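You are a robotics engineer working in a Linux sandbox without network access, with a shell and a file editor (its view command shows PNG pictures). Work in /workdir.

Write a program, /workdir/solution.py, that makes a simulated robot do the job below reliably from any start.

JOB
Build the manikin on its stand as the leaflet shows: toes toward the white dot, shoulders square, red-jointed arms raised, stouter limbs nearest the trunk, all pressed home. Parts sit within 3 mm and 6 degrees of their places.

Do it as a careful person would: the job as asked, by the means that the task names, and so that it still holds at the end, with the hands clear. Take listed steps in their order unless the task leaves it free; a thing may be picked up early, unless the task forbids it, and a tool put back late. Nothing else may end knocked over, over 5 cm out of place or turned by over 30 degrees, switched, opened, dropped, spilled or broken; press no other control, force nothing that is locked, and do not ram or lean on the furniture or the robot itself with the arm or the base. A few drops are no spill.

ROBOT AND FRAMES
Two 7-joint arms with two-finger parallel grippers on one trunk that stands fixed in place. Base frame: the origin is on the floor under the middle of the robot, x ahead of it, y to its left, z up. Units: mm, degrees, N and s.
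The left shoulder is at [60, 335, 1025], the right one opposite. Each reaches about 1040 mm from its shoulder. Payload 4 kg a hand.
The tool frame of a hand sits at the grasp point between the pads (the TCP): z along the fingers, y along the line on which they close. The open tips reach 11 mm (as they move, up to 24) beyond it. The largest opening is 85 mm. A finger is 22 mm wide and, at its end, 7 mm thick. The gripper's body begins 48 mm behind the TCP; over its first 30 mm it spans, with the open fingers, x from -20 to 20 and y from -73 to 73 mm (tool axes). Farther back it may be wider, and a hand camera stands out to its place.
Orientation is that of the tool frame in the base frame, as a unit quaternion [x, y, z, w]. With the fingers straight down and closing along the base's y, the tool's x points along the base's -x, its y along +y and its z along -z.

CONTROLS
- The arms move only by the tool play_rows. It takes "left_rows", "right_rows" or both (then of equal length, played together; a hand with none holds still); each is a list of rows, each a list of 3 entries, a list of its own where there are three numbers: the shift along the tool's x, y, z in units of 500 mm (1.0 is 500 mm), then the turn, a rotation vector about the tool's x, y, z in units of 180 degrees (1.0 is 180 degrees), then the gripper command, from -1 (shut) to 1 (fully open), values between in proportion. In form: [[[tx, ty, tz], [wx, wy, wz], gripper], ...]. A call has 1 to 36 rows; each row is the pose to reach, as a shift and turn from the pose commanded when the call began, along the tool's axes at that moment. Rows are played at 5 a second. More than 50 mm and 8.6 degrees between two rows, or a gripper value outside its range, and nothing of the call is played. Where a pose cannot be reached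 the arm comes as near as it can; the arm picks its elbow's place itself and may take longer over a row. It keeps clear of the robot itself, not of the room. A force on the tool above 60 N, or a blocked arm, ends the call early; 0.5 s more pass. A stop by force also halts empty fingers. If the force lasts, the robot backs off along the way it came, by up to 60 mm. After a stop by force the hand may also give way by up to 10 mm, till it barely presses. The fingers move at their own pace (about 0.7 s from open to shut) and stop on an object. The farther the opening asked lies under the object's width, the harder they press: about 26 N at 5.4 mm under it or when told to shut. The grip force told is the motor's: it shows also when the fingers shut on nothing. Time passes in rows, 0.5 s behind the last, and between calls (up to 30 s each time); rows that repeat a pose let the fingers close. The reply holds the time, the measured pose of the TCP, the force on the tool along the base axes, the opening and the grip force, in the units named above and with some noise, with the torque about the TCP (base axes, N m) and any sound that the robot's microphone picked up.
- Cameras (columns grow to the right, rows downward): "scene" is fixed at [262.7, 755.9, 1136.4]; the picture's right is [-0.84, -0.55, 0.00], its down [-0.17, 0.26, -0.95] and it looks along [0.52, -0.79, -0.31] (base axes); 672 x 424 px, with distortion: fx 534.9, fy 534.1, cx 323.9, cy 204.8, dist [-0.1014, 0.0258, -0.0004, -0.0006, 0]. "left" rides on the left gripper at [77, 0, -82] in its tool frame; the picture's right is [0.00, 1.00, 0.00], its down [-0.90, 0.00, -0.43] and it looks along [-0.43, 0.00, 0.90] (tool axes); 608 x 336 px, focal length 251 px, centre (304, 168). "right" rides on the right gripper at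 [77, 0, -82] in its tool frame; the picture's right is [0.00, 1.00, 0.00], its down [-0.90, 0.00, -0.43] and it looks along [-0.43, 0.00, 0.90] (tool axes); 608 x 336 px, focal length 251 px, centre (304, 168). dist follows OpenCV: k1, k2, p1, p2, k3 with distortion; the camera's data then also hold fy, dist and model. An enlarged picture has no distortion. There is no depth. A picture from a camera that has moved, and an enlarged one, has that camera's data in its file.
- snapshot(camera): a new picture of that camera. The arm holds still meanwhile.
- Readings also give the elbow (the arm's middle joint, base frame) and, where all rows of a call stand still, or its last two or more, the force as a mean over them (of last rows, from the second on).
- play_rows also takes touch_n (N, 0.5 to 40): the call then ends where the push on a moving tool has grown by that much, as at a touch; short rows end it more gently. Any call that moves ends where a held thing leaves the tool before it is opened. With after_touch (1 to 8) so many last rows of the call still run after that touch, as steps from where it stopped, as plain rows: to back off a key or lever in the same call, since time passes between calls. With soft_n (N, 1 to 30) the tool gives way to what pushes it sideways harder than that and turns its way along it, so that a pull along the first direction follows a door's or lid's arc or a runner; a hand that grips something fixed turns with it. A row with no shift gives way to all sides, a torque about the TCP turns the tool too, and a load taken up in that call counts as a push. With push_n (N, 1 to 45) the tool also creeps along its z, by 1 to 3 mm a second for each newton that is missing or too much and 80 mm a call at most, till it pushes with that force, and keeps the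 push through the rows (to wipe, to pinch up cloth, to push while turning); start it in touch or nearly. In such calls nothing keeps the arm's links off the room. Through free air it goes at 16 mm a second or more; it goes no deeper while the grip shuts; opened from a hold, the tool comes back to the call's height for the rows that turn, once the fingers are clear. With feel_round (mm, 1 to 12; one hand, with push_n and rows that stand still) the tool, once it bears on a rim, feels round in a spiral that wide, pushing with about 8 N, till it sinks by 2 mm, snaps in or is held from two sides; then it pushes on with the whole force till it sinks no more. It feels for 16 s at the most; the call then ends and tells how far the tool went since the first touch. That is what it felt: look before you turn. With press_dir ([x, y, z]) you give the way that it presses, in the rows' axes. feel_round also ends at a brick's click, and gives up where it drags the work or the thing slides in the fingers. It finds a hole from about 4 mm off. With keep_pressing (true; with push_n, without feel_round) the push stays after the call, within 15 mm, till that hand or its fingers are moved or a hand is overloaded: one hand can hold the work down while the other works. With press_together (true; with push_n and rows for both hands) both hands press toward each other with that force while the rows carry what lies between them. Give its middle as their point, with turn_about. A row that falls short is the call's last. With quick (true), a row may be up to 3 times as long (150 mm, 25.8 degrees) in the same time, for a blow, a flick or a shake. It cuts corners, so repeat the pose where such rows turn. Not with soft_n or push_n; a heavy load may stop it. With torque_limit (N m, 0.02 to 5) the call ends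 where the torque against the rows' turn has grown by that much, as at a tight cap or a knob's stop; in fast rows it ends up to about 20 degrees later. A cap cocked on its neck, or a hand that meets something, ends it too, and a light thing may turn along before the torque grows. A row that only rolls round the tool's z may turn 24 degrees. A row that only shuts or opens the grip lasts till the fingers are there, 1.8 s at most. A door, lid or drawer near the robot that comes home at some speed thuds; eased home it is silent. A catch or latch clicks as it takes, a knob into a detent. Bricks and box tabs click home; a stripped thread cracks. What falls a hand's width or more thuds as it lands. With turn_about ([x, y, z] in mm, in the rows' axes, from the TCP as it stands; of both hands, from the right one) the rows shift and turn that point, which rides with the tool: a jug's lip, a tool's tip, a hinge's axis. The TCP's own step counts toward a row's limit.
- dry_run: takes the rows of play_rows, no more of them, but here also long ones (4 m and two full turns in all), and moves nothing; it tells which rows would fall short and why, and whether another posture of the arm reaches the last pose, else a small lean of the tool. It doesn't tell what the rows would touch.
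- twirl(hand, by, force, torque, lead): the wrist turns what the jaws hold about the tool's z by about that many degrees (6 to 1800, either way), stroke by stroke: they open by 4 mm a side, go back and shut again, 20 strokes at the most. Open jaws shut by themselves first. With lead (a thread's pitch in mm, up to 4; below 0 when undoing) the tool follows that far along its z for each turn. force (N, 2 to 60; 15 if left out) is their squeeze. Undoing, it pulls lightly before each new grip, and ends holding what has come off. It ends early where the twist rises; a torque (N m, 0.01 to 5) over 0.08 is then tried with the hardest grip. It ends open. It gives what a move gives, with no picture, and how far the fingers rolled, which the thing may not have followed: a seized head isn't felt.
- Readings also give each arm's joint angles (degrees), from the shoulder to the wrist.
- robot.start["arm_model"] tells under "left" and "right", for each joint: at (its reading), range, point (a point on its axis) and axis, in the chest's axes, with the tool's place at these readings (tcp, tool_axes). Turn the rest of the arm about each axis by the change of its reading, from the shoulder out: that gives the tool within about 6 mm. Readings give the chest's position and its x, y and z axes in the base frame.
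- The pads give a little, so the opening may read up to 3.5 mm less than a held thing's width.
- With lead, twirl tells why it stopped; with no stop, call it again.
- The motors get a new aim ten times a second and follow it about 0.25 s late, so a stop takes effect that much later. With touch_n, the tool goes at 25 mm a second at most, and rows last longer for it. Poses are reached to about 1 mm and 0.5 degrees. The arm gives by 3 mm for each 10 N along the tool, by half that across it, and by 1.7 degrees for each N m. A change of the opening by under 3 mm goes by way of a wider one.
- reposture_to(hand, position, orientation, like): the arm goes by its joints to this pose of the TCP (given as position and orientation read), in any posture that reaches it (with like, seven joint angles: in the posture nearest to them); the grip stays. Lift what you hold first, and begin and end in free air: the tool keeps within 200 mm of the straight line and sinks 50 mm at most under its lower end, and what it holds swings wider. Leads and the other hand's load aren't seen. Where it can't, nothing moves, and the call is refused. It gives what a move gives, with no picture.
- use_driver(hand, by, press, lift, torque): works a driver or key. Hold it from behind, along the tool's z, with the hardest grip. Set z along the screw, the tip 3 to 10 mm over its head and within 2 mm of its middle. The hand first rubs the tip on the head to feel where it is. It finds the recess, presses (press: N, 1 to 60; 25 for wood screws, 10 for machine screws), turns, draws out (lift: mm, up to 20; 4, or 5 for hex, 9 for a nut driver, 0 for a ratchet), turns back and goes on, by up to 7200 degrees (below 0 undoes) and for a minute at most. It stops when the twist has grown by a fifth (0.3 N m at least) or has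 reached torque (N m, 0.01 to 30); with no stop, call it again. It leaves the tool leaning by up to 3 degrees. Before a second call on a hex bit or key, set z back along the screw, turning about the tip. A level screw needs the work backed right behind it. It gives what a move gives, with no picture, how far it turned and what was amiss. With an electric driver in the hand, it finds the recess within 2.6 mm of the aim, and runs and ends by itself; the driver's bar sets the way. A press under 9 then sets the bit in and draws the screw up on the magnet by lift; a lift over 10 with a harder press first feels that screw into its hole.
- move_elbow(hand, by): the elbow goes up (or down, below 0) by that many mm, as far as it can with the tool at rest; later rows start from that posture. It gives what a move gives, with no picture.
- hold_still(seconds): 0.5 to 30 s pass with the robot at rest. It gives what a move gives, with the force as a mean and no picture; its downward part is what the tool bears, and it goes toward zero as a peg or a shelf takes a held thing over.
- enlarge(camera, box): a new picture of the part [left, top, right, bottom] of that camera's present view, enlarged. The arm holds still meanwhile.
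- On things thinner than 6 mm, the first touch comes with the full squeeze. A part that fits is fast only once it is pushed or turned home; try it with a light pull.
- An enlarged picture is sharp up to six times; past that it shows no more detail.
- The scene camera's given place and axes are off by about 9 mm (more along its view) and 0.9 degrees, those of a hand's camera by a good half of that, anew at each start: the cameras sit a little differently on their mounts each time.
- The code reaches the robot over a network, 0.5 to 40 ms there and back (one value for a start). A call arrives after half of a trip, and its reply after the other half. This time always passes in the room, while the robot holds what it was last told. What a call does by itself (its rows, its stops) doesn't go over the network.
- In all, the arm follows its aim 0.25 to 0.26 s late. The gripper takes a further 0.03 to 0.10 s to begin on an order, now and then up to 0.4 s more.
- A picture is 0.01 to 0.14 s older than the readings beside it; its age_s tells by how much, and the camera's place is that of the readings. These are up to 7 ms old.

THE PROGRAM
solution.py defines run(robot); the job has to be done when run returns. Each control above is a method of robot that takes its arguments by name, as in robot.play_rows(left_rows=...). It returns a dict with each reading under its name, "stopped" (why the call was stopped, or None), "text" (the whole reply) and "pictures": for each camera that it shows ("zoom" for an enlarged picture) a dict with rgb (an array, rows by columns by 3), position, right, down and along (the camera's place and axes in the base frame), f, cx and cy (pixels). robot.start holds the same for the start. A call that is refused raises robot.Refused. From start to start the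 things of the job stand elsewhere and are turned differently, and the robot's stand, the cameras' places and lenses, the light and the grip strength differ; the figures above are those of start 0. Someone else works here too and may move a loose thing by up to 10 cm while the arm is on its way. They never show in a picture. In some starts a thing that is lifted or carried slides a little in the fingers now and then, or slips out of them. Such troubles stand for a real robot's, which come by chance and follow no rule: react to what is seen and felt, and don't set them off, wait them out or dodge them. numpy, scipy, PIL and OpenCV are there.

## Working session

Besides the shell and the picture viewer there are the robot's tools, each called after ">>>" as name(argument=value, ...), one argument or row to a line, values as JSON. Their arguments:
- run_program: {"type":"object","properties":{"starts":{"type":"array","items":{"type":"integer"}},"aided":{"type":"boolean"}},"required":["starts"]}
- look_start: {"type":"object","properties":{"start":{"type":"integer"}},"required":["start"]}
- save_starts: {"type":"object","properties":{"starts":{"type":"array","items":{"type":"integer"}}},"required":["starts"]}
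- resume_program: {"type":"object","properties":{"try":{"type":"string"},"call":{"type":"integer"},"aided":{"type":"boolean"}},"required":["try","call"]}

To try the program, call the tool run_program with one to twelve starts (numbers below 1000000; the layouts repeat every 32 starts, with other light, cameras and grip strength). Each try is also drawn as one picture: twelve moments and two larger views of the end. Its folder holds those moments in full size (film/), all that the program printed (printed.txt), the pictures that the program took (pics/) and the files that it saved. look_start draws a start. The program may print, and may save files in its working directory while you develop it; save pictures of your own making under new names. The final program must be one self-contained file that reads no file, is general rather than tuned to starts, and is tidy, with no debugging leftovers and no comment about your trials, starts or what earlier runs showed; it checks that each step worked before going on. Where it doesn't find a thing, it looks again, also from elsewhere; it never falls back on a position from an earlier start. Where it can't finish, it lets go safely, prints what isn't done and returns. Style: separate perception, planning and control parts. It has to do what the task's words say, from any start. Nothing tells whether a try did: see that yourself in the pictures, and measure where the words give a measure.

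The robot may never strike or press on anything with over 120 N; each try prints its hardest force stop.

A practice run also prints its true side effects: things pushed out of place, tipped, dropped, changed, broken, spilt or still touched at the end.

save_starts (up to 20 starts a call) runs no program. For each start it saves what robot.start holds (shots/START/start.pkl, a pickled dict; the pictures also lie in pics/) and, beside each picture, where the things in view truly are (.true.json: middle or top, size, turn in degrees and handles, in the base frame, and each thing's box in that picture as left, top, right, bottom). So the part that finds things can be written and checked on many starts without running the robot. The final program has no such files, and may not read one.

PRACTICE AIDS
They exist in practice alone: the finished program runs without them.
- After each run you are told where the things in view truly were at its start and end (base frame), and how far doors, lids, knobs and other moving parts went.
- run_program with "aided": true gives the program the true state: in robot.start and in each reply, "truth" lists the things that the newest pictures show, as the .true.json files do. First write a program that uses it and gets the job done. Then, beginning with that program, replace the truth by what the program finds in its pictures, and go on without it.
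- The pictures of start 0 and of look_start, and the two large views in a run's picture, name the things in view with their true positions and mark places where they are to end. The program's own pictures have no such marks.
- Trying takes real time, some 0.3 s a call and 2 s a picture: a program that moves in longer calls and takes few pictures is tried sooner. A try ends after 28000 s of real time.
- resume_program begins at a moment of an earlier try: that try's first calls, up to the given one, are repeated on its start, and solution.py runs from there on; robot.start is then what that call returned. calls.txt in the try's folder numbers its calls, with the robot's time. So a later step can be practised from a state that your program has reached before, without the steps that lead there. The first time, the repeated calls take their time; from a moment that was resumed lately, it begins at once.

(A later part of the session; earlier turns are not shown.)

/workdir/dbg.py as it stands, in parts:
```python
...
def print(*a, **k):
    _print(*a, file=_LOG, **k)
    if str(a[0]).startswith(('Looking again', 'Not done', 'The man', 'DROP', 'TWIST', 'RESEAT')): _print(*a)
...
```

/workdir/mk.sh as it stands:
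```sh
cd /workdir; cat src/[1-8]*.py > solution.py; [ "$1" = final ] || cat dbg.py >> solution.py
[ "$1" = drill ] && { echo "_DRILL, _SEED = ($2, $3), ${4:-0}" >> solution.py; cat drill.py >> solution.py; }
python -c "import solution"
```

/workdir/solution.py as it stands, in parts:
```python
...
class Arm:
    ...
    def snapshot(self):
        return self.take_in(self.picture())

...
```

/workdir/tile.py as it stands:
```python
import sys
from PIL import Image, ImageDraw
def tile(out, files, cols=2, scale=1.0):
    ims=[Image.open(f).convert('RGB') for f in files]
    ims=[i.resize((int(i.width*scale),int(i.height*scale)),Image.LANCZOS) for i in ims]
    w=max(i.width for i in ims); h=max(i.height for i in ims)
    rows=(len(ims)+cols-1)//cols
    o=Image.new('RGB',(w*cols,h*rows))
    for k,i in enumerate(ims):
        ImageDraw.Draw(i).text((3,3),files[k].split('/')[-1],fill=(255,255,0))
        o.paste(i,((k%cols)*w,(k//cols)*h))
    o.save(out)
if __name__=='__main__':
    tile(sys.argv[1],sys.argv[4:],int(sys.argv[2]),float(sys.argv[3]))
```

View /workdir/v/f7113.png

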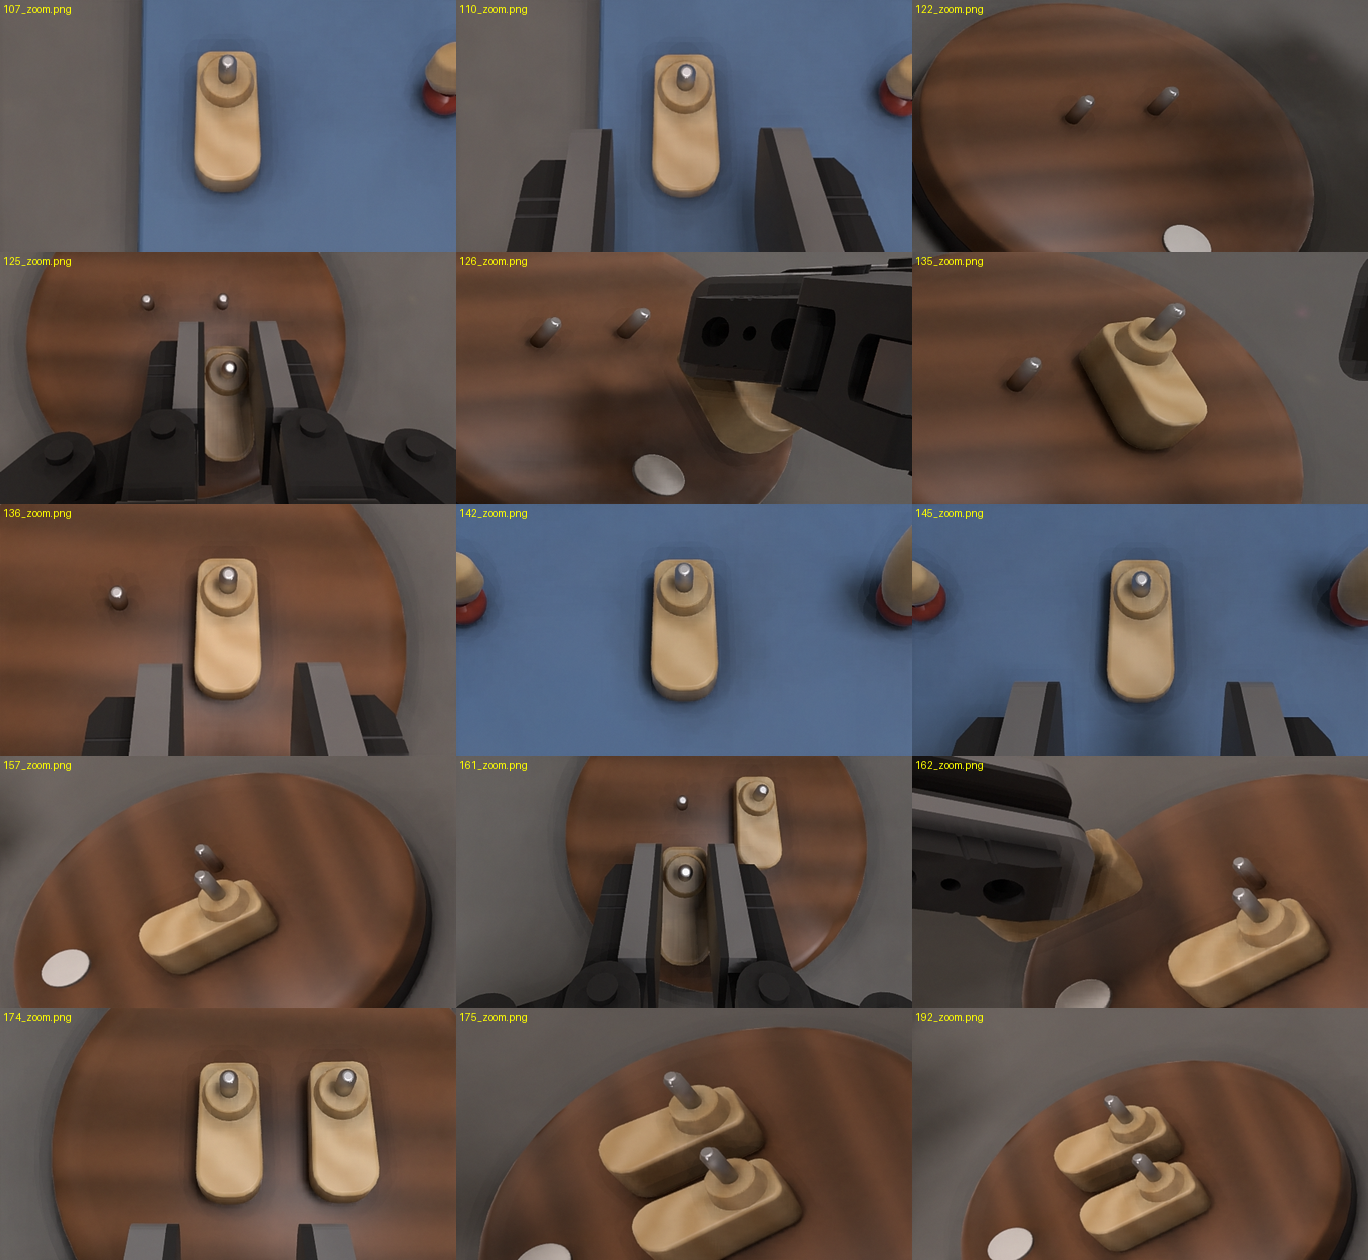

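```bash
cd /workdir; P=runs/042_start7113/pics; ls $P | grep png | sed -n 68,200p | tr '\n' ' '; python tile.py v/f7113b.png 4 0.56 $(ls $P/*.png | sed -n 66,97p)
```

```text
217_zoom.png 223_zoom.png 226_zoom.png 232_zoom.png 237_zoom.png 238_zoom.png 248_zoom.png 249_zoom.png 254_zoom.png 257_zoom.png 268_zoom.png 271_zoom.png 272_zoom.png 286_zoom.png 287_zoom.png 294_zoom.png 297_zoom.png 308_zoom.png 311_zoom.png 312_zoom.png 327_zoom.png 328_zoom.png 333_zoom.png 336_zoom.png 344_zoom.png 347_zoom.png 348_zoom.png 361_zoom.png 362_zoom.png 367_zoom.png 370_zoom.png 382_zoom.png 385_zoom.png 386_zoom.png 395_zoom.png 396_zoom.png 403_zoom.png 406_zoom.png 414_zoom.png 417_zoom.png 418_zoom.png 427_zoom.png 428_zoom.png 433_zoom.png 436_zoom.png 444_zoom.png 447_zoom.png 448_zoom.png 470_zoom.png 471_zoom.png 476_zoom.png 479_zoom.png 488_zoom.png 491_zoom.png 492_zoom.png 502_zoom.png 503_zoom.png 509_zoom.png 512_zoom.png 521_zoom.png 524_zoom.png 525_zoom.png 533_zoom.png 534_zoom.png 539_zoom.png 543_zoom.png 551_zoom.png 554_zoom.png 555_zoom.png 567_zoom.png 568_zoom.png 574_zoom.png 577_zoom.png 587_zoom.png 590_zoom.png 591_zoom.png 603_zoom.png 604_zoom.png 609_zoom.png 612_zoom.png 622_zoom.png 625_zoom.png 626_zoom.png 633_zoom.png 634_zoom.png 639_zoom.png 642_zoom.png 653_zoom.png 654_zoom.png 660_zoom.png 663_zoom.png 673_zoom.png 677_zoom.png 678_zoom.png 689_zoom.png 690_zoom.png 695_zoom.png 698_zoom.png 706_zoom.png 707_zoom.png 714_left.png 715_zoom.png 716_right.png 717_zoom.png 718_zoom.png 719_zoom.png 725_zoom.png 726_zoom.png 727_zoom.png 728_zoom.png 729_zoom.png 730_zoom.png 736_zoom.png 737_zoom.png 738_zoom.png 739_zoom.png 740_zoom.png 741_zoom.png 742_zoom.png 743_zoom.png 744_zoom.png 745_zoom.png 750_zoom.png 751_zoom.png 752_zoom.png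 753_zoom.png 
```

View /workdir/v/f7113b.png

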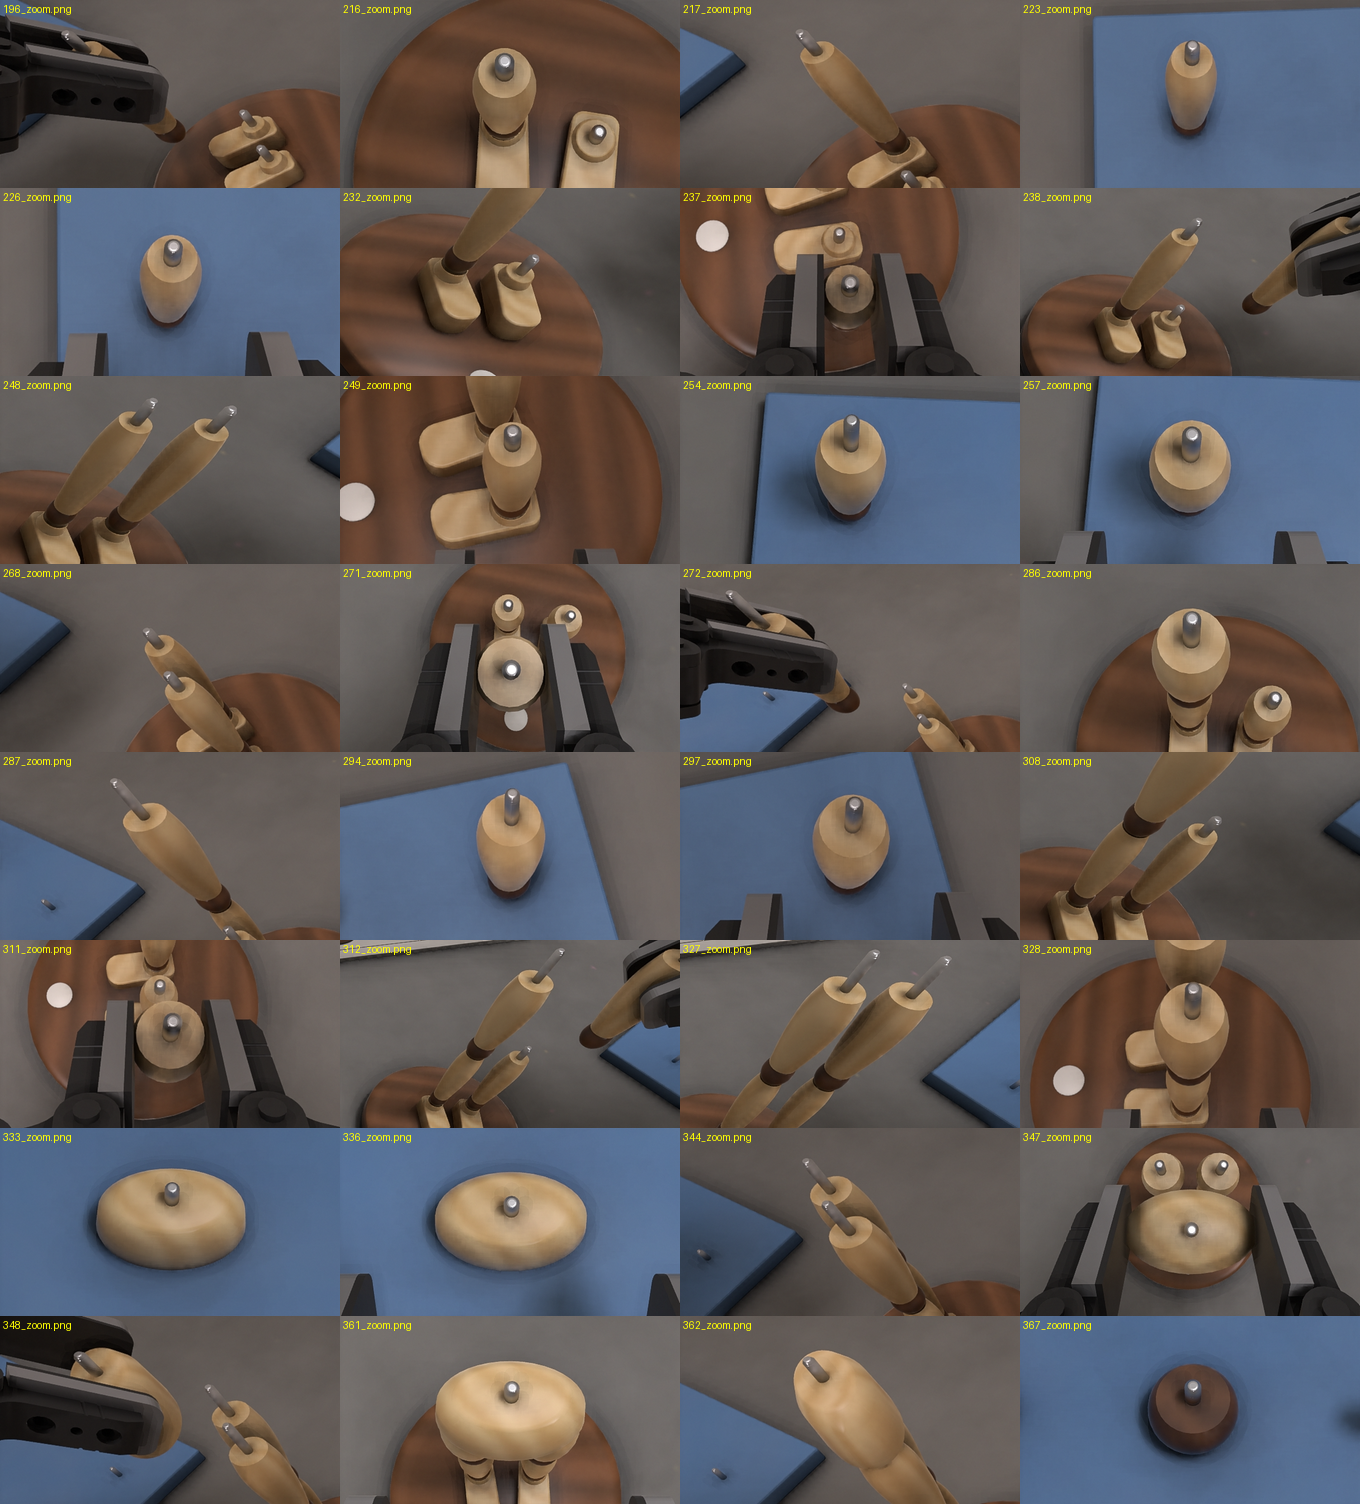

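```bash
cd /workdir; sed -n 150,200p runs/042_start7113/calls.txt | awk '{printf "%s:%s(%s) ", $1,$4,$2}'; echo; P=runs/042_start7113/pics; python tile.py v/f7113c.png 2 1.0 $P/195_zoom.png $P/196_zoom.png $P/216_zoom.png $P/217_zoom.png $P/718_zoom.png $P/719_zoom.png; sh mk.sh
```

```text
150:enlarge(183.8) 151:enlarge(183.8) 152:dry_run(186.1) 153:play_rows(187.3) 154:dry_run(187.3) 155:play_rows(189.2) 156:enlarge(189.2) 157:dry_run(189.7) 158:play_rows(191.0) 159:enlarge(191.0) 160:play_rows(194.2) 161:play_rows(195.5) 162:play_rows(196.9) 163:play_rows(198.4) 164:dry_run(198.4) 165:play_rows(199.9) 166:enlarge(199.9) 167:dry_run(200.3) 168:play_rows(201.8) 169:enlarge(201.8) 170:enlarge(201.9) 171:play_rows(209.9) 172:play_rows(211.4) 173:play_rows(213.2) 174:play_rows(214.5) 175:play_rows(215.8) 176:play_rows(217.2) 177:play_rows(218.5) 178:play_rows(219.8) 179:play_rows(220.9) 180:play_rows(222.6) 181:play_rows(223.9) 182:play_rows(225.2) 183:play_rows(226.9) 184:play_rows(228.1) 185:play_rows(229.2) 186:play_rows(230.3) 187:play_rows(232.2) 188:enlarge(232.2) 189:enlarge(232.3) 190:dry_run(233.2) 191:play_rows(235.3) 192:dry_run(235.3) 193:play_rows(236.8) 194:enlarge(236.8) 195:dry_run(237.3) 196:play_rows(238.6) 197:enlarge(238.6) 198:play_rows(241.9) 199:play_rows(243.2) 200:play_rows(244.7) 
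```

View /workdir/v/f7113c.png

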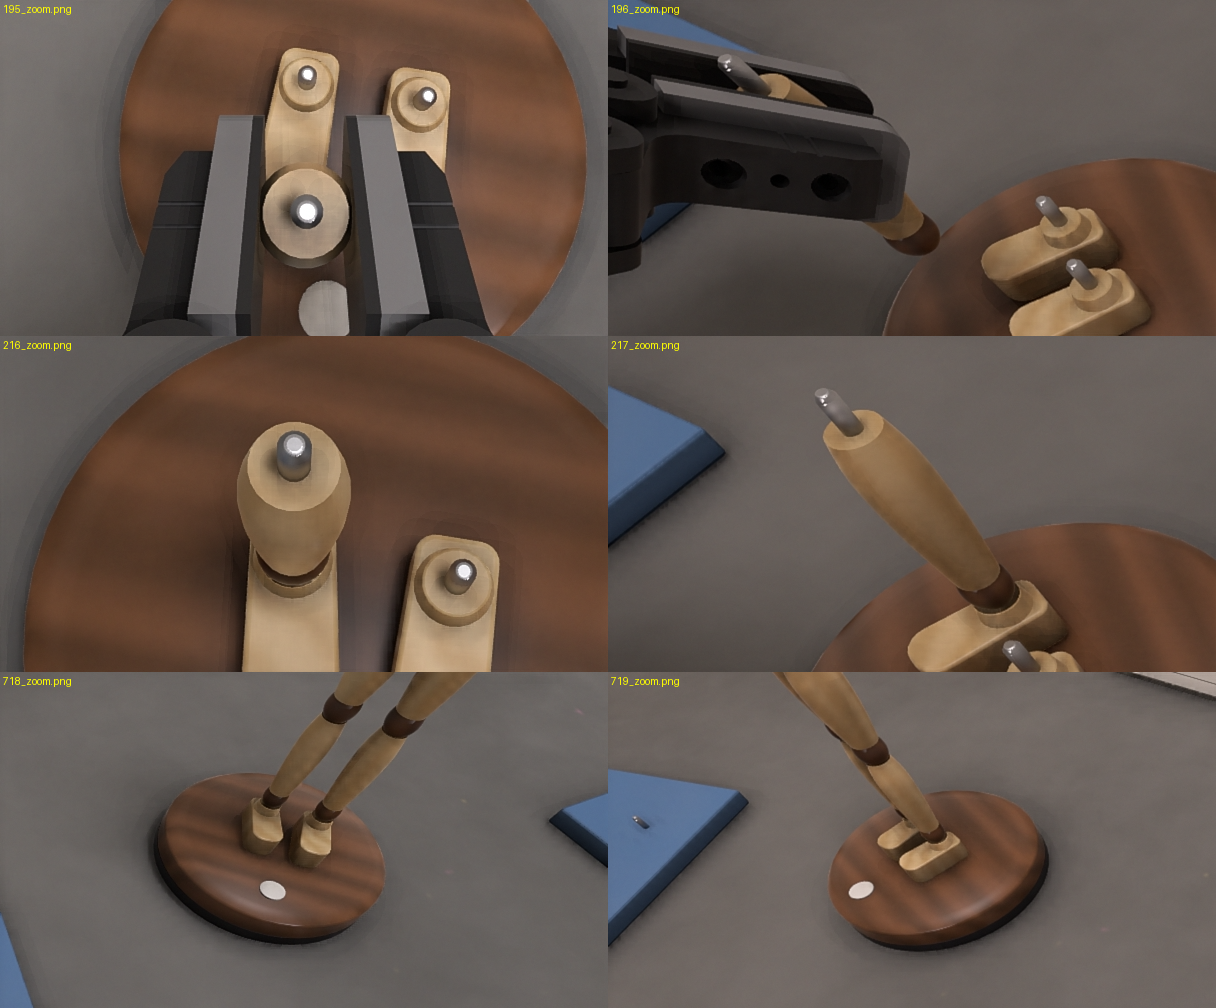

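```bash
cd /workdir; P=runs/042_start48863/pics; ls $P | grep png | sed -n 100,150p | tr '\n' ' '; python tile.py v/f48863.png 4 0.56 $(ls $P/*.png | sed -n 108,135p)
```

```text
363_zoom.png 368_zoom.png 371_zoom.png 379_zoom.png 382_zoom.png 383_zoom.png 393_zoom.png 394_zoom.png 399_zoom.png 402_zoom.png 411_zoom.png 414_zoom.png 415_zoom.png 431_zoom.png 432_zoom.png 440_left.png 441_zoom.png 442_right.png 443_zoom.png 444_zoom.png 445_zoom.png 450_zoom.png 451_zoom.png 452_zoom.png 453_zoom.png 454_zoom.png 455_zoom.png 460_zoom.png 461_zoom.png 462_zoom.png 463_zoom.png 464_zoom.png 465_zoom.png 466_zoom.png 467_zoom.png 472_left.png 473_right.png 474_left.png 475_zoom.png 476_zoom.png 477_zoom.png 478_zoom.png 479_right.png 480_zoom.png 481_zoom.png 482_zoom.png 483_zoom.png 487_zoom.png 490_zoom.png 493_zoom.png 496_zoom.png 
```

View /workdir/v/f48863.png

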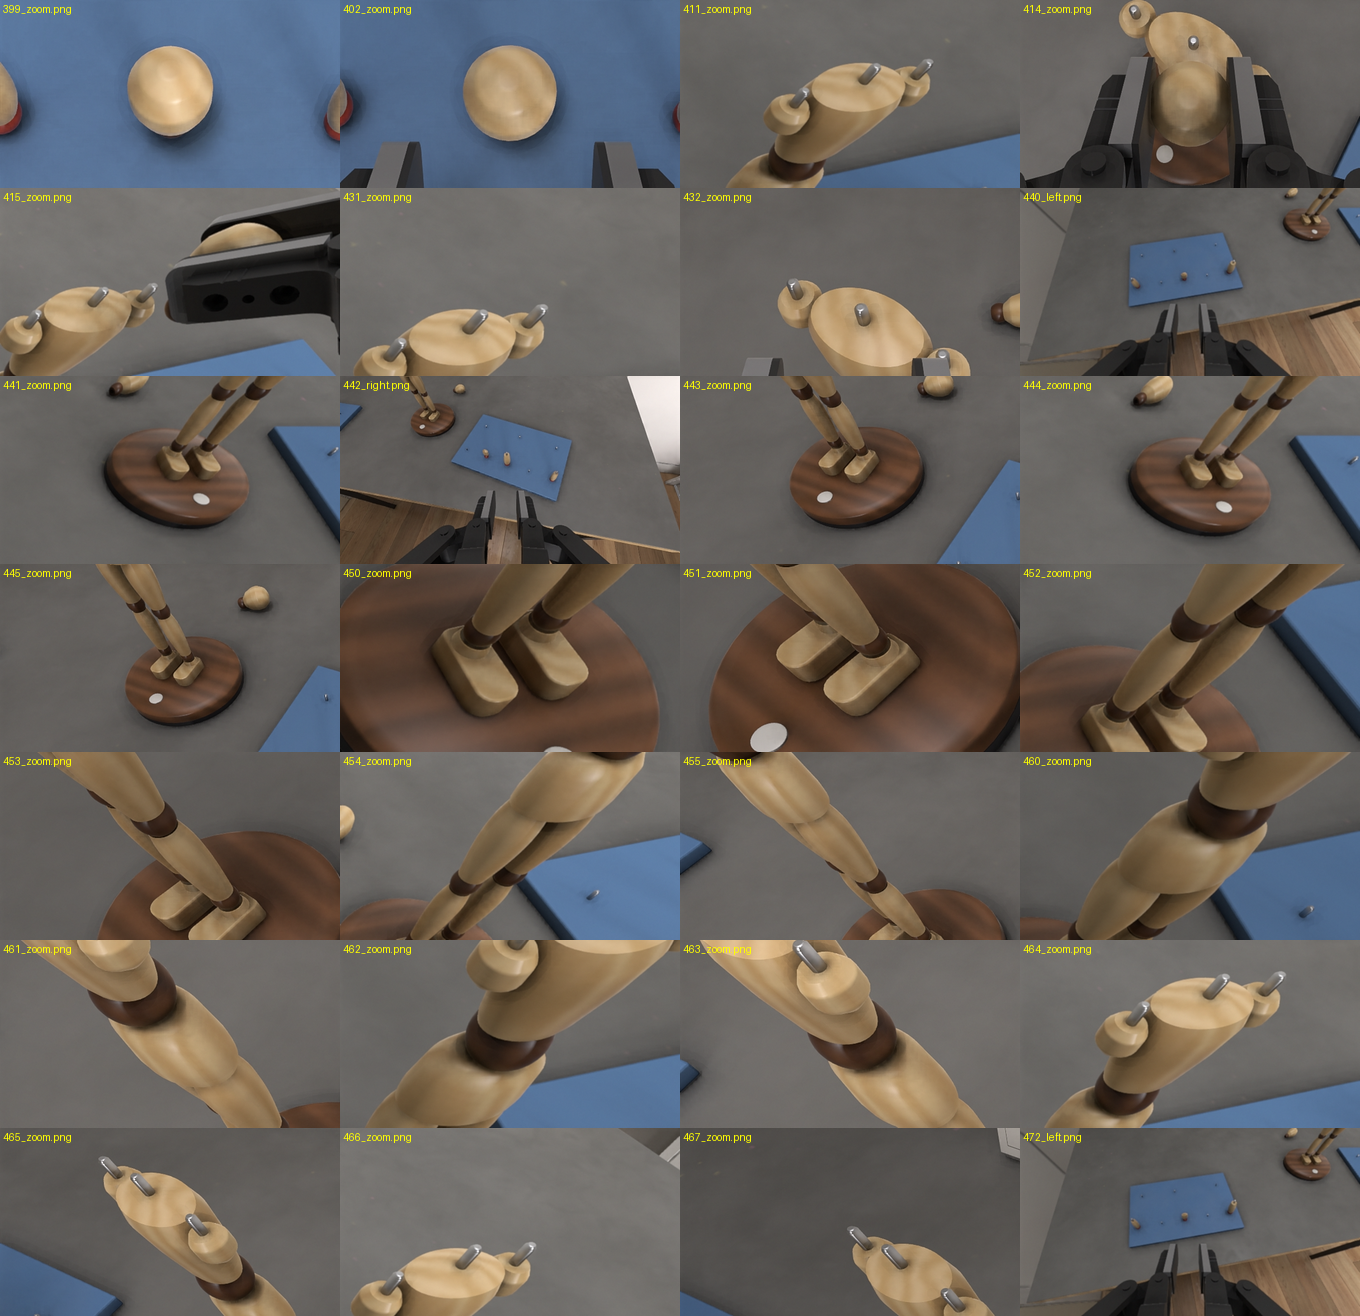

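>>> run_program(
  starts=[7113,48863],
)

```text
start 7113: the program ran to its end; ended at 815 s after 689 calls; force stops 0; side effects: none; picture: runs/043_start7113/film.png
truly, at the start (base frame, mm): manikin stand middle [764.0, 11.0, 753.0], turned -122.0 degrees; manikin hip block middle [767.0, 282.0, 764.0], turned -93.0 degrees; manikin foot middle [678.0, 236.0, 759.0], turned -93.0 degrees; manikin shin middle [763.0, 192.0, 775.0], turned -93.0 degrees; manikin thigh middle [771.0, 372.0, 779.0], turned -93.0 degrees; manikin foot middle [649.0, -212.0, 759.0], turned -78.0 degrees; manikin shin middle [736.0, -204.0, 775.0], turned -78.0 degrees; manikin thigh middle [774.0, -380.0, 779.0], turned -78.0 degrees; manikin waist ball middle [690.0, 336.0, 760.0], turned -93.0 degrees; manikin chest middle [755.0, -292.0, 772.0], turned -78.0 degrees; manikin head middle [687.0, -358.0, 767.0], turned -78.0 degrees; manikin upper arm middle [683.0, 186.0, 771.0], turned -93.0 degrees; manikin forearm middle [692.0, 386.0, 768.0], turned -93.0 degrees; manikin hand middle [688.0, 286.0, 762.0], turned -93.0 degrees; manikin upper arm middle [677.0, -309.0, 771.0], turned -78.0 degrees; manikin forearm middle [697.0, -406.0, 768.0], turned -78.0 degrees
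truly, at the end (base frame, mm): manikin stand middle [764.0, 11.0, 753.0], turned -122.0 degrees; manikin hip block middle [770.0, 8.0, 876.0], turned -123.0 degrees; manikin foot middle [770.0, 22.0, 769.0], turned -124.0 degrees; manikin shin middle [776.0, 18.0, 797.0], turned -105.0 degrees; manikin thigh middle [776.0, 18.0, 846.0], turned -116.0 degrees; manikin foot middle [757.0, 1.0, 769.0], turned -123.0 degrees; manikin shin middle [763.0, -3.0, 797.0], turned -41.0 degrees; manikin thigh middle [763.0, -3.0, 846.0], turned -20.0 degrees; manikin waist ball middle [770.0, 8.0, 894.0], turned -115.0 degrees; manikin chest middle [770.0, 8.0, 921.0], turned -122.0 degrees; manikin head middle [770.0, 8.0, 955.0], turned -50.0 degrees; manikin upper arm middle [784.0, 30.0, 954.0], turned -155.0 degrees; manikin forearm middle [755.0, -15.0, 988.0], turned -126.0 degrees; manikin hand middle [784.0, 30.0, 1013.0], turned -123.0 degrees; manikin forearm middle [784.0, 30.0, 988.0], turned -42.0 degrees; manikin hand middle [755.0, -14.0, 1013.0], turned -124.0 degrees
The manikin is built.

start 48863: the program ran to its end; ended at 804 s after 651 calls; force stops 0; side effects: none; picture: runs/043_start48863/film.png
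truly, at the start (base frame, mm): manikin stand middle [771.0, -57.0, 753.0], turned -100.0 degrees; manikin hip block middle [745.0, 289.0, 764.0], turned -90.0 degrees; manikin foot middle [658.0, 239.0, 759.0], turned -90.0 degrees; manikin shin middle [745.0, 199.0, 775.0], turned -90.0 degrees; manikin thigh middle [746.0, 379.0, 779.0], turned -90.0 degrees; manikin foot middle [684.0, -176.0, 759.0], turned -102.0 degrees; manikin shin middle [768.0, -204.0, 775.0], turned -102.0 degrees; manikin thigh middle [731.0, -380.0, 779.0], turned -102.0 degrees; manikin waist ball middle [666.0, 339.0, 760.0], turned -90.0 degrees; manikin chest middle [750.0, -292.0, 772.0], turned -102.0 degrees; manikin head middle [661.0, -325.0, 767.0], turned -102.0 degrees; manikin upper arm middle [665.0, 189.0, 771.0], turned -90.0 degrees; manikin forearm middle [666.0, 389.0, 768.0], turned -90.0 degrees; manikin hand middle [665.0, 289.0, 762.0], turned -90.0 degrees; manikin upper arm middle [671.0, -276.0, 771.0], turned -102.0 degrees; manikin forearm middle [651.0, -373.0, 768.0], turned -102.0 degrees
truly, at the end (base frame, mm): manikin stand middle [771.0, -57.0, 753.0], turned -100.0 degrees; manikin hip block middle [777.0, -58.0, 876.0], turned -100.0 degrees; manikin foot middle [772.0, -45.0, 769.0], turned -99.0 degrees; manikin shin middle [779.0, -46.0, 797.0], turned -110.0 degrees; manikin thigh middle [779.0, -46.0, 846.0], turned -121.0 degrees; manikin foot middle [768.0, -69.0, 769.0], turned -100.0 degrees; manikin shin middle [775.0, -70.0, 797.0], turned -42.0 degrees; manikin thigh middle [775.0, -70.0, 846.0], turned -32.0 degrees; manikin waist ball middle [777.0, -58.0, 894.0], turned -140.0 degrees; manikin chest middle [777.0, -58.0, 921.0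], turned -100.0 degrees; manikin head middle [777.0, -58.0, 954.0], turned -71.0 degrees; manikin upper arm middle [781.0, -32.0, 954.0], turned -149.0 degrees; manikin forearm middle [781.0, -32.0, 988.0], turned -132.0 degrees; manikin hand middle [781.0, -32.0, 1013.0], turned -99.0 degrees; manikin forearm middle [773.0, -84.0, 988.0], turned -72.0 degrees; manikin hand middle [773.0, -84.0, 1013.0], turned -99.0 degrees
The manikin is built.
```

```bash
cd /workdir; grep -n "PLAN" runs/043_start7113/log.txt | head -5; awk '/PLAN shin/{c++} c==1' runs/043_start7113/log.txt | head -60; echo ......; awk '/PLAN head/{c++} c==1' runs/043_start48863/log.txt | head -36; grep -c pop runs/04[03]*/log.txt runs/038*/log.txt | grep -v ":0"
```

```text
30:PLAN foot left at [678. 237. 755.] az -3 -33 lean 45 45 w 14.1 cost 1.9 2.4
47:PLAN foot right at [ 649. -211.  755.] az 12 -33 lean 45 45 w 14.4 cost 2.4 4.1
66:PLAN shin left at [763. 193. 770.] az -10 -23 lean 45 45 w 14.4 cost 0.2 0.2
81:PLAN shin right at [ 737. -203.  770.] az 10 47 lean 45 45 w 14.4 cost 0.2 0.3
97:PLAN thigh left at [771. 373. 771.] az 0 -23 lean 45 45 w 19.6 cost 0.2 0.2
PLAN shin left at [763. 193. 770.] az -10 -23 lean 45 45 w 14.4 cost 0.2 0.2
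  fit16 see_part shin [ 0.72 -0.27  0.03  0.    0.   -0.  ] 0.99 [(169, 98)] at [763.7  192.93 748.29] tilt 0.0
  fit17 see_part shin [ 0.05 -0.08  0.05  0.    0.    0.  ] 0.96 [(164, 95)] at [763.74 192.85 748.34] tilt 0.0
  fingers left 0 14.0 35.2 [ 0.05 -0.16  0.05] [-19.  68. -54.  97. 128.  41. -97.] 201.8
  fit18 see_bearers foot [ 0.09  1.68  0.04  0.    0.   -0.  ] 0.89 [(122, 88)] at [776.4   20.35 757.29] tilt 0.0
  fit19 see_bearers foot [-0.13 -1.55  0.   -0.   -0.    0.  ] 0.94 [(77, 93)] at [776.28  18.8  757.25] tilt 0.0
  fit20 register foot [-0.34  0.1   1.2   0.    0.   -0.  ] 0.86 [(94, 86)] at [775.94  18.9  758.44] tilt 0.0
  fit21 see_held shin [-0.66  0.32  0.09  0.4  -0.28  0.  ] 0.93 [(74, 90), (110, 94)] at [750.84  29.77 785.57] tilt 0.5
  above [-0.39 -0.26 10.43]
   >> left 219.9 follow  ['heard: snap']
     [ 0.01 -0.16 -0.27] [-0.4 -0.   0.5] 14.0 1
  fingers left 17.5 17.3 0.0 [0.08 0.09 0.26] [ -2.  68. -52.  83. 115.  35. -82.] 222.3
  fit22 examine shin [-0.02  0.24  0.85  0.07  0.21 -0.  ] 0.95 [(135, 96), (185, 94)] at [776.17  19.07 771.09] tilt 0.2
  DEV shin (-12.5, 13) 0.0 False
STATE 184 3
......
PLAN head right at [ 661. -324.  767.] az -10 20 lean 45 45 w 22.9 cost 0.2 0.2
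  fit71 see_part head [ 0.7  -0.2   0.02 -0.    0.   -0.  ] 0.96 [(137, 95)] at [ 661.74 -324.55  748.55] tilt 0.0
  fit72 see_part head [ 0.4  -0.06  0.01  0.   -0.    0.  ] 1.00 [(133, 100)] at [ 662.14 -324.61  748.56] tilt 0.0
  fingers right 0 22.7 44.3 [-0.02  0.07  0.03] [ 27.  50.  28. 120.   5. -30. -32.] 462.5
  fit73 see_bearers chest [-0.45 -0.47  0.04 -0.    0.   -0.  ] 0.94 [(234, 94)] at [777.43 -58.48 896.54] tilt 0.0
  fit74 see_bearers chest [ 0.9   0.82  0.03 -0.    0.    0.  ] 0.98 [(137, 97)] at [778.33 -57.66 896.53] tilt 0.0
  fit75 register chest [-1.23  0.27  0.86 -0.    0.   -0.  ] 0.93 [(198, 92)] at [777.11 -57.38 897.36] tilt 0.0
  fit76 see_held head [ 0.07  0.04 -1.41 -1.46  0.58 -0.  ] 0.86 [(63, 85), (69, 86)] at [750.79 -66.58 948.14] tilt 1.4
  fit77 see_held head [ 0.08  0.05 -1.43 -1.39  0.67 -0.  ] 0.83 [(63, 84), (69, 82)] at [750.83 -66.6  948.12] tilt 1.4
  fit78 see_held head [ 0.07  0.05 -1.43 -1.41  0.65 -0.  ] 0.84 [(63, 84), (69, 84)] at [750.83 -66.59 948.13] tilt 1.4
  fit79 see_held head [-0.22  0.09 -1.58 -4.43  1.16  0.  ] 0.66 [(60, 91), (84, 47)] at [758.72 -62.49 949.64] tilt 21.4
  fit80 see_held head [-0.3   0.08 -1.63 -0.19  2.97  0.  ] 0.74 [(66, 89), (66, 59)] at [744.41 -69.54 949.02] tilt 17.2
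  fit81 see_held head [  0.74   0.69   5.3    5.81 -17.38  -0.  ] 0.49 [(69, 33), (71, 63)] at [759.94 -66.8  956.8 ] tilt 23.0
  fit82 see_held head [-2.16 -0.56  2.29  9.26  5.3   0.  ] 0.50 [(83, 51), (62, 46)] at [740.71 -73.6  956.48] tilt 36.0
  above [-0.06 -0.29 10.28]
   >> right 482.1 follow stopped in row 8 (right hand): the force on the tool changed by as muc []
     [0.24 0.31 4.58] [-0.1 -0.2  1.5] 22.7 0
     [0.24 0.51 4.48] [-0.3 -0.   3.3] 22.7 0
     [-0.26  0.51  4.48] [-0.3 -0.5  4.3] 22.7 0
     [0.44 0.61 3.98] [-0.1 -0.6  6.3] 22.7 0
     [0.04 0.01 1.18] [-0.3 -0.4  5.9] 22.7 0
   >> right 490.1 nudge  ['heard: snap']
     [ 0.14  0.21 -0.52] [-0.2 -0.5  5.8] 22.7 1
     unload [ 0.1 -0.4  3.8] 22.7 1
     unload [-0.5 -0.4  3.1] 22.7 1
     unload [ 0.  -0.1  1.5] 22.7 1
  fingers right 26.2 25.9 0.0 [-0.2   0.16 -0.09] [ 13.  41. -16.  80.  39.  19. -32.] 495.4
  fit83 examine head [-0.58  0.12 -0.1  -0.29  0.46 -0.  ] 0.98 [(144, 96), (64, 100)] at [777.61 -57.62 935.4 ] tilt 0.5
  DEV head (0, 178) 0.0 False
STATE 396 10
PLAN upper arm left at [665. 190. 767.] az -10 -70 lean 45 45 w 14.4 cost 0.6 1.5
  fit84 see_part upper arm [ 0.29  0.1   0.04 -0.    0.    0.  ] 0.96 [(161, 95)] at [664.88 189.64 748.58] tilt 0.0
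  fit85 see_part upper arm [ 0.38  0.31  0.05 -0.    0.   -0.  ] 0.92 [(168, 91)] at [665.25 189.95 748.63] tilt 0.0
  fingers left 0 14.1 44.2 [-0.01  0.05  0.04] [ -14.   59.  -43.  117.  144.   46. -127.] 517.6
  fit86 see_bearers chest [-0.16  0.01  0.02  0.    0.    0.  ] 0.98 [(148, 97)] at [778.18 -57.64 896.52] tilt 0.0
  fit87 see_bearers chest [-0.23 -0.87  0.01  0.    0.   -0.  ] 0.93 [(71, 92)] at [777.94 -58.51 896.51] tilt 0.0
```

```bash
cd /workdir; grep -h -o "heard[^']*" runs/0[34]*/log.txt | sed 's/[0-9.]\+/N/g' | sort | uniq -c | sort -rn | head -20; grep -n -B12 -A8 "pop" runs/038*/log.txt | cut -c1-220 | head -80
```

```text
    615 heard: snap
      9 heard: thud
      1 heard: thud, thud
```

```bash
cd /workdir; cat > probe.py <<'E'
def run(robot):
    s = robot.start
    print([x for x in s["text"].split("\n") if x.startswith(("stop", "heard", "time", "left_pos", "left_ori", "left_cont", "left_mean", "left_ft", "left_grip"))])
    box = [200, 40, 408, 200]
    robot.enlarge(camera="left", box=box)
    r = robot.snapshot(camera="right")
    for t in r.get("truth", []):
        if any(k in t["name"] for k in ("foot", "stand")) or "shin" in t["name"] and abs(t["centre"][1]) < 100: print(t)
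E
cp probe.py solution.py
```

```text
(no output)
```

>>> resume_program(
  try="042_start7113",
  call=173,
  aided=true,
)

```text
start 7113: the program ran to its end; ended at 213 s after 2 calls; force stops 0; side effects: mk shin0 is still touched; picture: runs/044_start7113/film.png
truly, at the start (base frame, mm): manikin stand middle [764.0, 11.0, 753.0], turned -122.0 degrees; manikin hip block middle [767.0, 282.0, 764.0], turned -93.0 degrees; manikin foot middle [678.0, 236.0, 759.0], turned -93.0 degrees; manikin shin middle [763.0, 192.0, 775.0], turned -93.0 degrees; manikin thigh middle [771.0, 372.0, 779.0], turned -93.0 degrees; manikin foot middle [649.0, -212.0, 759.0], turned -78.0 degrees; manikin shin middle [736.0, -204.0, 775.0], turned -78.0 degrees; manikin thigh middle [774.0, -380.0, 779.0], turned -78.0 degrees; manikin waist ball middle [690.0, 336.0, 760.0], turned -93.0 degrees; manikin chest middle [755.0, -292.0, 772.0], turned -78.0 degrees; manikin head middle [687.0, -358.0, 767.0], turned -78.0 degrees; manikin upper arm middle [683.0, 186.0, 771.0], turned -93.0 degrees; manikin forearm middle [692.0, 386.0, 768.0], turned -93.0 degrees; manikin hand middle [688.0, 286.0, 762.0], turned -93.0 degrees; manikin upper arm middle [677.0, -309.0, 771.0], turned -78.0 degrees; manikin forearm middle [697.0, -406.0, 768.0], turned -78.0 degrees
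truly, at the end (base frame, mm): manikin stand middle [764.0, 11.0, 753.0], turned -122.0 degrees; manikin hip block middle [767.0, 282.0, 764.0], turned -93.0 degrees; manikin foot middle [770.0, 22.0, 769.0], turned -122.0 degrees; manikin shin middle [777.0, 18.0, 805.0], turned -104.0 degrees; manikin thigh middle [771.0, 372.0, 779.0], turned -93.0 degrees; manikin foot middle [756.0, 1.0, 769.0], turned -122.0 degrees; manikin shin middle [736.0, -204.0, 775.0], turned -78.0 degrees; manikin thigh middle [774.0, -380.0, 779.0], turned -78.0 degrees; manikin waist ball middle [690.0, 336.0, 760.0], turned -93.0 degrees; manikin chest middle [755.0, -292.0, 772.0], turned -78.0 degrees; manikin head middle [687.0, -358.0, 767.0], turned -78.0 degrees; manikin upper arm middle [683.0, 186.0, 771.0], turned -93.0 degrees; manikin forearm middle [692.0, 386.0, 768.0], turned -93.0 degrees; manikin hand middle [688.0, 286.0, 762.0], turned -93.0 degrees; manikin upper arm middle [677.0, -309.0, 771.0], turned -78.0 degrees; manikin forearm middle [697.0, -406.0, 768.0], turned -78.0 degrees
['time_s: 213.2', 'left_position: [768.8, 21.6, 819.8]', 'left_orientation: [0.906, -0.177, 0.377, 0.071]', 'left_contact_force: [0.4, 1.3, 1.0]', 'left_ft_torque: [0.02, -0.01, -0.01]', 'left_gripper_width: 14.0', 'left_grip_force: 34.6', "stopped in row 6 (left hand): the force on the tool changed by as much as was asked; the commanded pose now lies on the row's line, as far along as the tool got"]
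{'name': 'manikin stand', 'centre': [764.0, 11.0, 753.0], 'size': [110.0, 110.0, 26.0], 'yaw': -122.0, 'tilt': 0, 'foot_top_z': [740.0, 766.0]}
{'name': 'manikin foot', 'centre': [770.0, 22.0, 769.0], 'size': [13.0, 30.0, 21.0], 'yaw': -122.0, 'tilt': 0, 'foot_top_z': [758.0, 779.0]}
{'name': 'manikin shin', 'centre': [777.0, 18.0, 805.0], 'size': [14.0, 14.0, 52.0], 'yaw': -104.0, 'tilt': 0, 'foot_top_z': [779.0, 831.0]}
{'name': 'manikin foot', 'centre': [756.0, 1.0, 769.0], 'size': [13.0, 30.0, 21.0], 'yaw': -122.0, 'tilt': 0, 'foot_top_z': [758.0, 779.0]}
```

>>> resume_program(
  try="042_start7113",
  call=180,
  aided=true,
)

```text
start 7113: the program ran to its end; ended at 223 s after 2 calls; force stops 0; side effects: mk shin0 is still touched; picture: runs/045_start7113/film.png
truly, at the start (base frame, mm): manikin stand middle [764.0, 11.0, 753.0], turned -122.0 degrees; manikin hip block middle [767.0, 282.0, 764.0], turned -93.0 degrees; manikin foot middle [678.0, 236.0, 759.0], turned -93.0 degrees; manikin shin middle [763.0, 192.0, 775.0], turned -93.0 degrees; manikin thigh middle [771.0, 372.0, 779.0], turned -93.0 degrees; manikin foot middle [649.0, -212.0, 759.0], turned -78.0 degrees; manikin shin middle [736.0, -204.0, 775.0], turned -78.0 degrees; manikin thigh middle [774.0, -380.0, 779.0], turned -78.0 degrees; manikin waist ball middle [690.0, 336.0, 760.0], turned -93.0 degrees; manikin chest middle [755.0, -292.0, 772.0], turned -78.0 degrees; manikin head middle [687.0, -358.0, 767.0], turned -78.0 degrees; manikin upper arm middle [683.0, 186.0, 771.0], turned -93.0 degrees; manikin forearm middle [692.0, 386.0, 768.0], turned -93.0 degrees; manikin hand middle [688.0, 286.0, 762.0], turned -93.0 degrees; manikin upper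 arm middle [677.0, -309.0, 771.0], turned -78.0 degrees; manikin forearm middle [697.0, -406.0, 768.0], turned -78.0 degrees
truly, at the end (base frame, mm): manikin stand middle [765.0, 12.0, 753.0], turned -122.0 degrees; manikin foot middle [770.0, 22.0, 769.0], turned -113.0 degrees; manikin shin middle [776.0, 19.0, 804.0], turned -105.0 degrees; manikin thigh middle [771.0, 372.0, 779.0], turned -93.0 degrees; manikin foot middle [757.0, 2.0, 769.0], turned -122.0 degrees; manikin shin middle [736.0, -204.0, 775.0], turned -78.0 degrees; manikin thigh middle [774.0, -380.0, 779.0], turned -78.0 degrees; manikin chest middle [755.0, -292.0, 772.0], turned -78.0 degrees; manikin head middle [687.0, -358.0, 767.0], turned -78.0 degrees; manikin forearm middle [692.0, 386.0, 768.0], turned -93.0 degrees; manikin upper arm middle [677.0, -309.0, 771.0], turned -78.0 degrees; manikin forearm middle [697.0, -406.0, 768.0], turned -78.0 degrees; manikin hand middle [666.0, -260.0, 762.0], turned -78.0 degrees; manikin parts board middle [716.0, -300.0, 748.0], turned -78.0 degrees; manikin parts board middle [727.0, 284.0, 748.0], turned -93.0 degrees; manikin leaflet middle [1044.0, -90.0, 873.0], turned -104.0 degrees
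['time_s: 222.6', 'left_position: [767.6, 22.1, 818.8]', 'left_orientation: [0.906, -0.181, 0.377, 0.072]', 'left_contact_force: [1.1, 2.5, -0.6]', 'left_ft_torque: [0.07, -0.02, 0.0]', 'left_gripper_width: 14.0', 'left_grip_force: 34.6', "stopped in row 6 (left hand): the force on the tool changed by as much as was asked; the commanded pose now lies on the row's line, as far along as the tool got"]
{'name': 'manikin stand', 'centre': [765.0, 12.0, 753.0], 'size': [110.0, 110.0, 26.0], 'yaw': -122.0, 'tilt': 0, 'foot_top_z': [740.0, 766.0]}
{'name': 'manikin foot', 'centre': [770.0, 22.0, 769.0], 'size': [13.0, 30.0, 21.0], 'yaw': -113.0, 'tilt': 0, 'foot_top_z': [758.0, 779.0]}
{'name': 'manikin shin', 'centre': [776.0, 19.0, 804.0], 'size': [14.0, 14.0, 52.0], 'yaw': -105.0, 'tilt': 0, 'foot_top_z': [778.0, 830.0]}
{'name': 'manikin foot', 'centre': [757.0, 2.0, 769.0], 'size': [13.0, 30.0, 21.0], 'yaw': -122.0, 'tilt': 0, 'foot_top_z': [758.0, 779.0]}
```

>>> resume_program(
  try="042_start7113",
  call=175,
  aided=true,
)

```text
start 7113: the program ran to its end; ended at 216 s after 2 calls; force stops 0; side effects: mk shin0 is still touched; picture: runs/046_start7113/film.png
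truly, at the start (base frame, mm): manikin stand middle [764.0, 11.0, 753.0], turned -122.0 degrees; manikin hip block middle [767.0, 282.0, 764.0], turned -93.0 degrees; manikin foot middle [678.0, 236.0, 759.0], turned -93.0 degrees; manikin shin middle [763.0, 192.0, 775.0], turned -93.0 degrees; manikin thigh middle [771.0, 372.0, 779.0], turned -93.0 degrees; manikin foot middle [649.0, -212.0, 759.0], turned -78.0 degrees; manikin shin middle [736.0, -204.0, 775.0], turned -78.0 degrees; manikin thigh middle [774.0, -380.0, 779.0], turned -78.0 degrees; manikin waist ball middle [690.0, 336.0, 760.0], turned -93.0 degrees; manikin chest middle [755.0, -292.0, 772.0], turned -78.0 degrees; manikin head middle [687.0, -358.0, 767.0], turned -78.0 degrees; manikin upper arm middle [683.0, 186.0, 771.0], turned -93.0 degrees; manikin forearm middle [692.0, 386.0, 768.0], turned -93.0 degrees; manikin hand middle [688.0, 286.0, 762.0], turned -93.0 degrees; manikin upper arm middle [677.0, -309.0, 771.0], turned -78.0 degrees; manikin forearm middle [697.0, -406.0, 768.0], turned -78.0 degrees
truly, at the end (base frame, mm): manikin stand middle [764.0, 11.0, 753.0], turned -122.0 degrees; manikin foot middle [770.0, 22.0, 769.0], turned -122.0 degrees; manikin shin middle [778.0, 18.0, 805.0], turned -104.0 degrees; manikin thigh middle [771.0, 372.0, 779.0], turned -93.0 degrees; manikin foot middle [756.0, 1.0, 769.0], turned -122.0 degrees; manikin shin middle [736.0, -204.0, 775.0], turned -78.0 degrees; manikin thigh middle [774.0, -380.0, 779.0], turned -78.0 degrees; manikin chest middle [755.0, -292.0, 772.0], turned -78.0 degrees; manikin head middle [687.0, -358.0, 767.0], turned -78.0 degrees; manikin forearm middle [692.0, 386.0, 768.0], turned -93.0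 degrees; manikin upper arm middle [677.0, -309.0, 771.0], turned -78.0 degrees; manikin forearm middle [697.0, -406.0, 768.0], turned -78.0 degrees; manikin hand middle [666.0, -260.0, 762.0], turned -78.0 degrees; manikin parts board middle [716.0, -300.0, 748.0], turned -78.0 degrees; manikin parts board middle [727.0, 284.0, 748.0], turned -93.0 degrees; manikin leaflet middle [1044.0, -90.0, 873.0], turned -104.0 degrees
['time_s: 215.8', 'left_position: [769.2, 21.3, 819.5]', 'left_orientation: [0.906, -0.177, 0.378, 0.071]', 'left_contact_force: [-0.1, 1.5, 4.0]', 'left_mean force: [-0.31, 0.22, 4.12]', 'left_ft_torque: [-0.01, -0.02, -0.01]', 'left_gripper_width: 14.0', 'left_grip_force: 35.4']
{'name': 'manikin stand', 'centre': [764.0, 11.0, 753.0], 'size': [110.0, 110.0, 26.0], 'yaw': -122.0, 'tilt': 0, 'foot_top_z': [740.0, 766.0]}
{'name': 'manikin foot', 'centre': [770.0, 22.0, 769.0], 'size': [13.0, 30.0, 21.0], 'yaw': -122.0, 'tilt': 0, 'foot_top_z': [758.0, 779.0]}
{'name': 'manikin shin', 'centre': [778.0, 18.0, 805.0], 'size': [14.0, 14.0, 52.0], 'yaw': -104.0, 'tilt': 0, 'foot_top_z': [779.0, 831.0]}
{'name': 'manikin foot', 'centre': [756.0, 1.0, 769.0], 'size': [13.0, 30.0, 21.0], 'yaw': -122.0, 'tilt': 0, 'foot_top_z': [758.0, 779.0]}
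```

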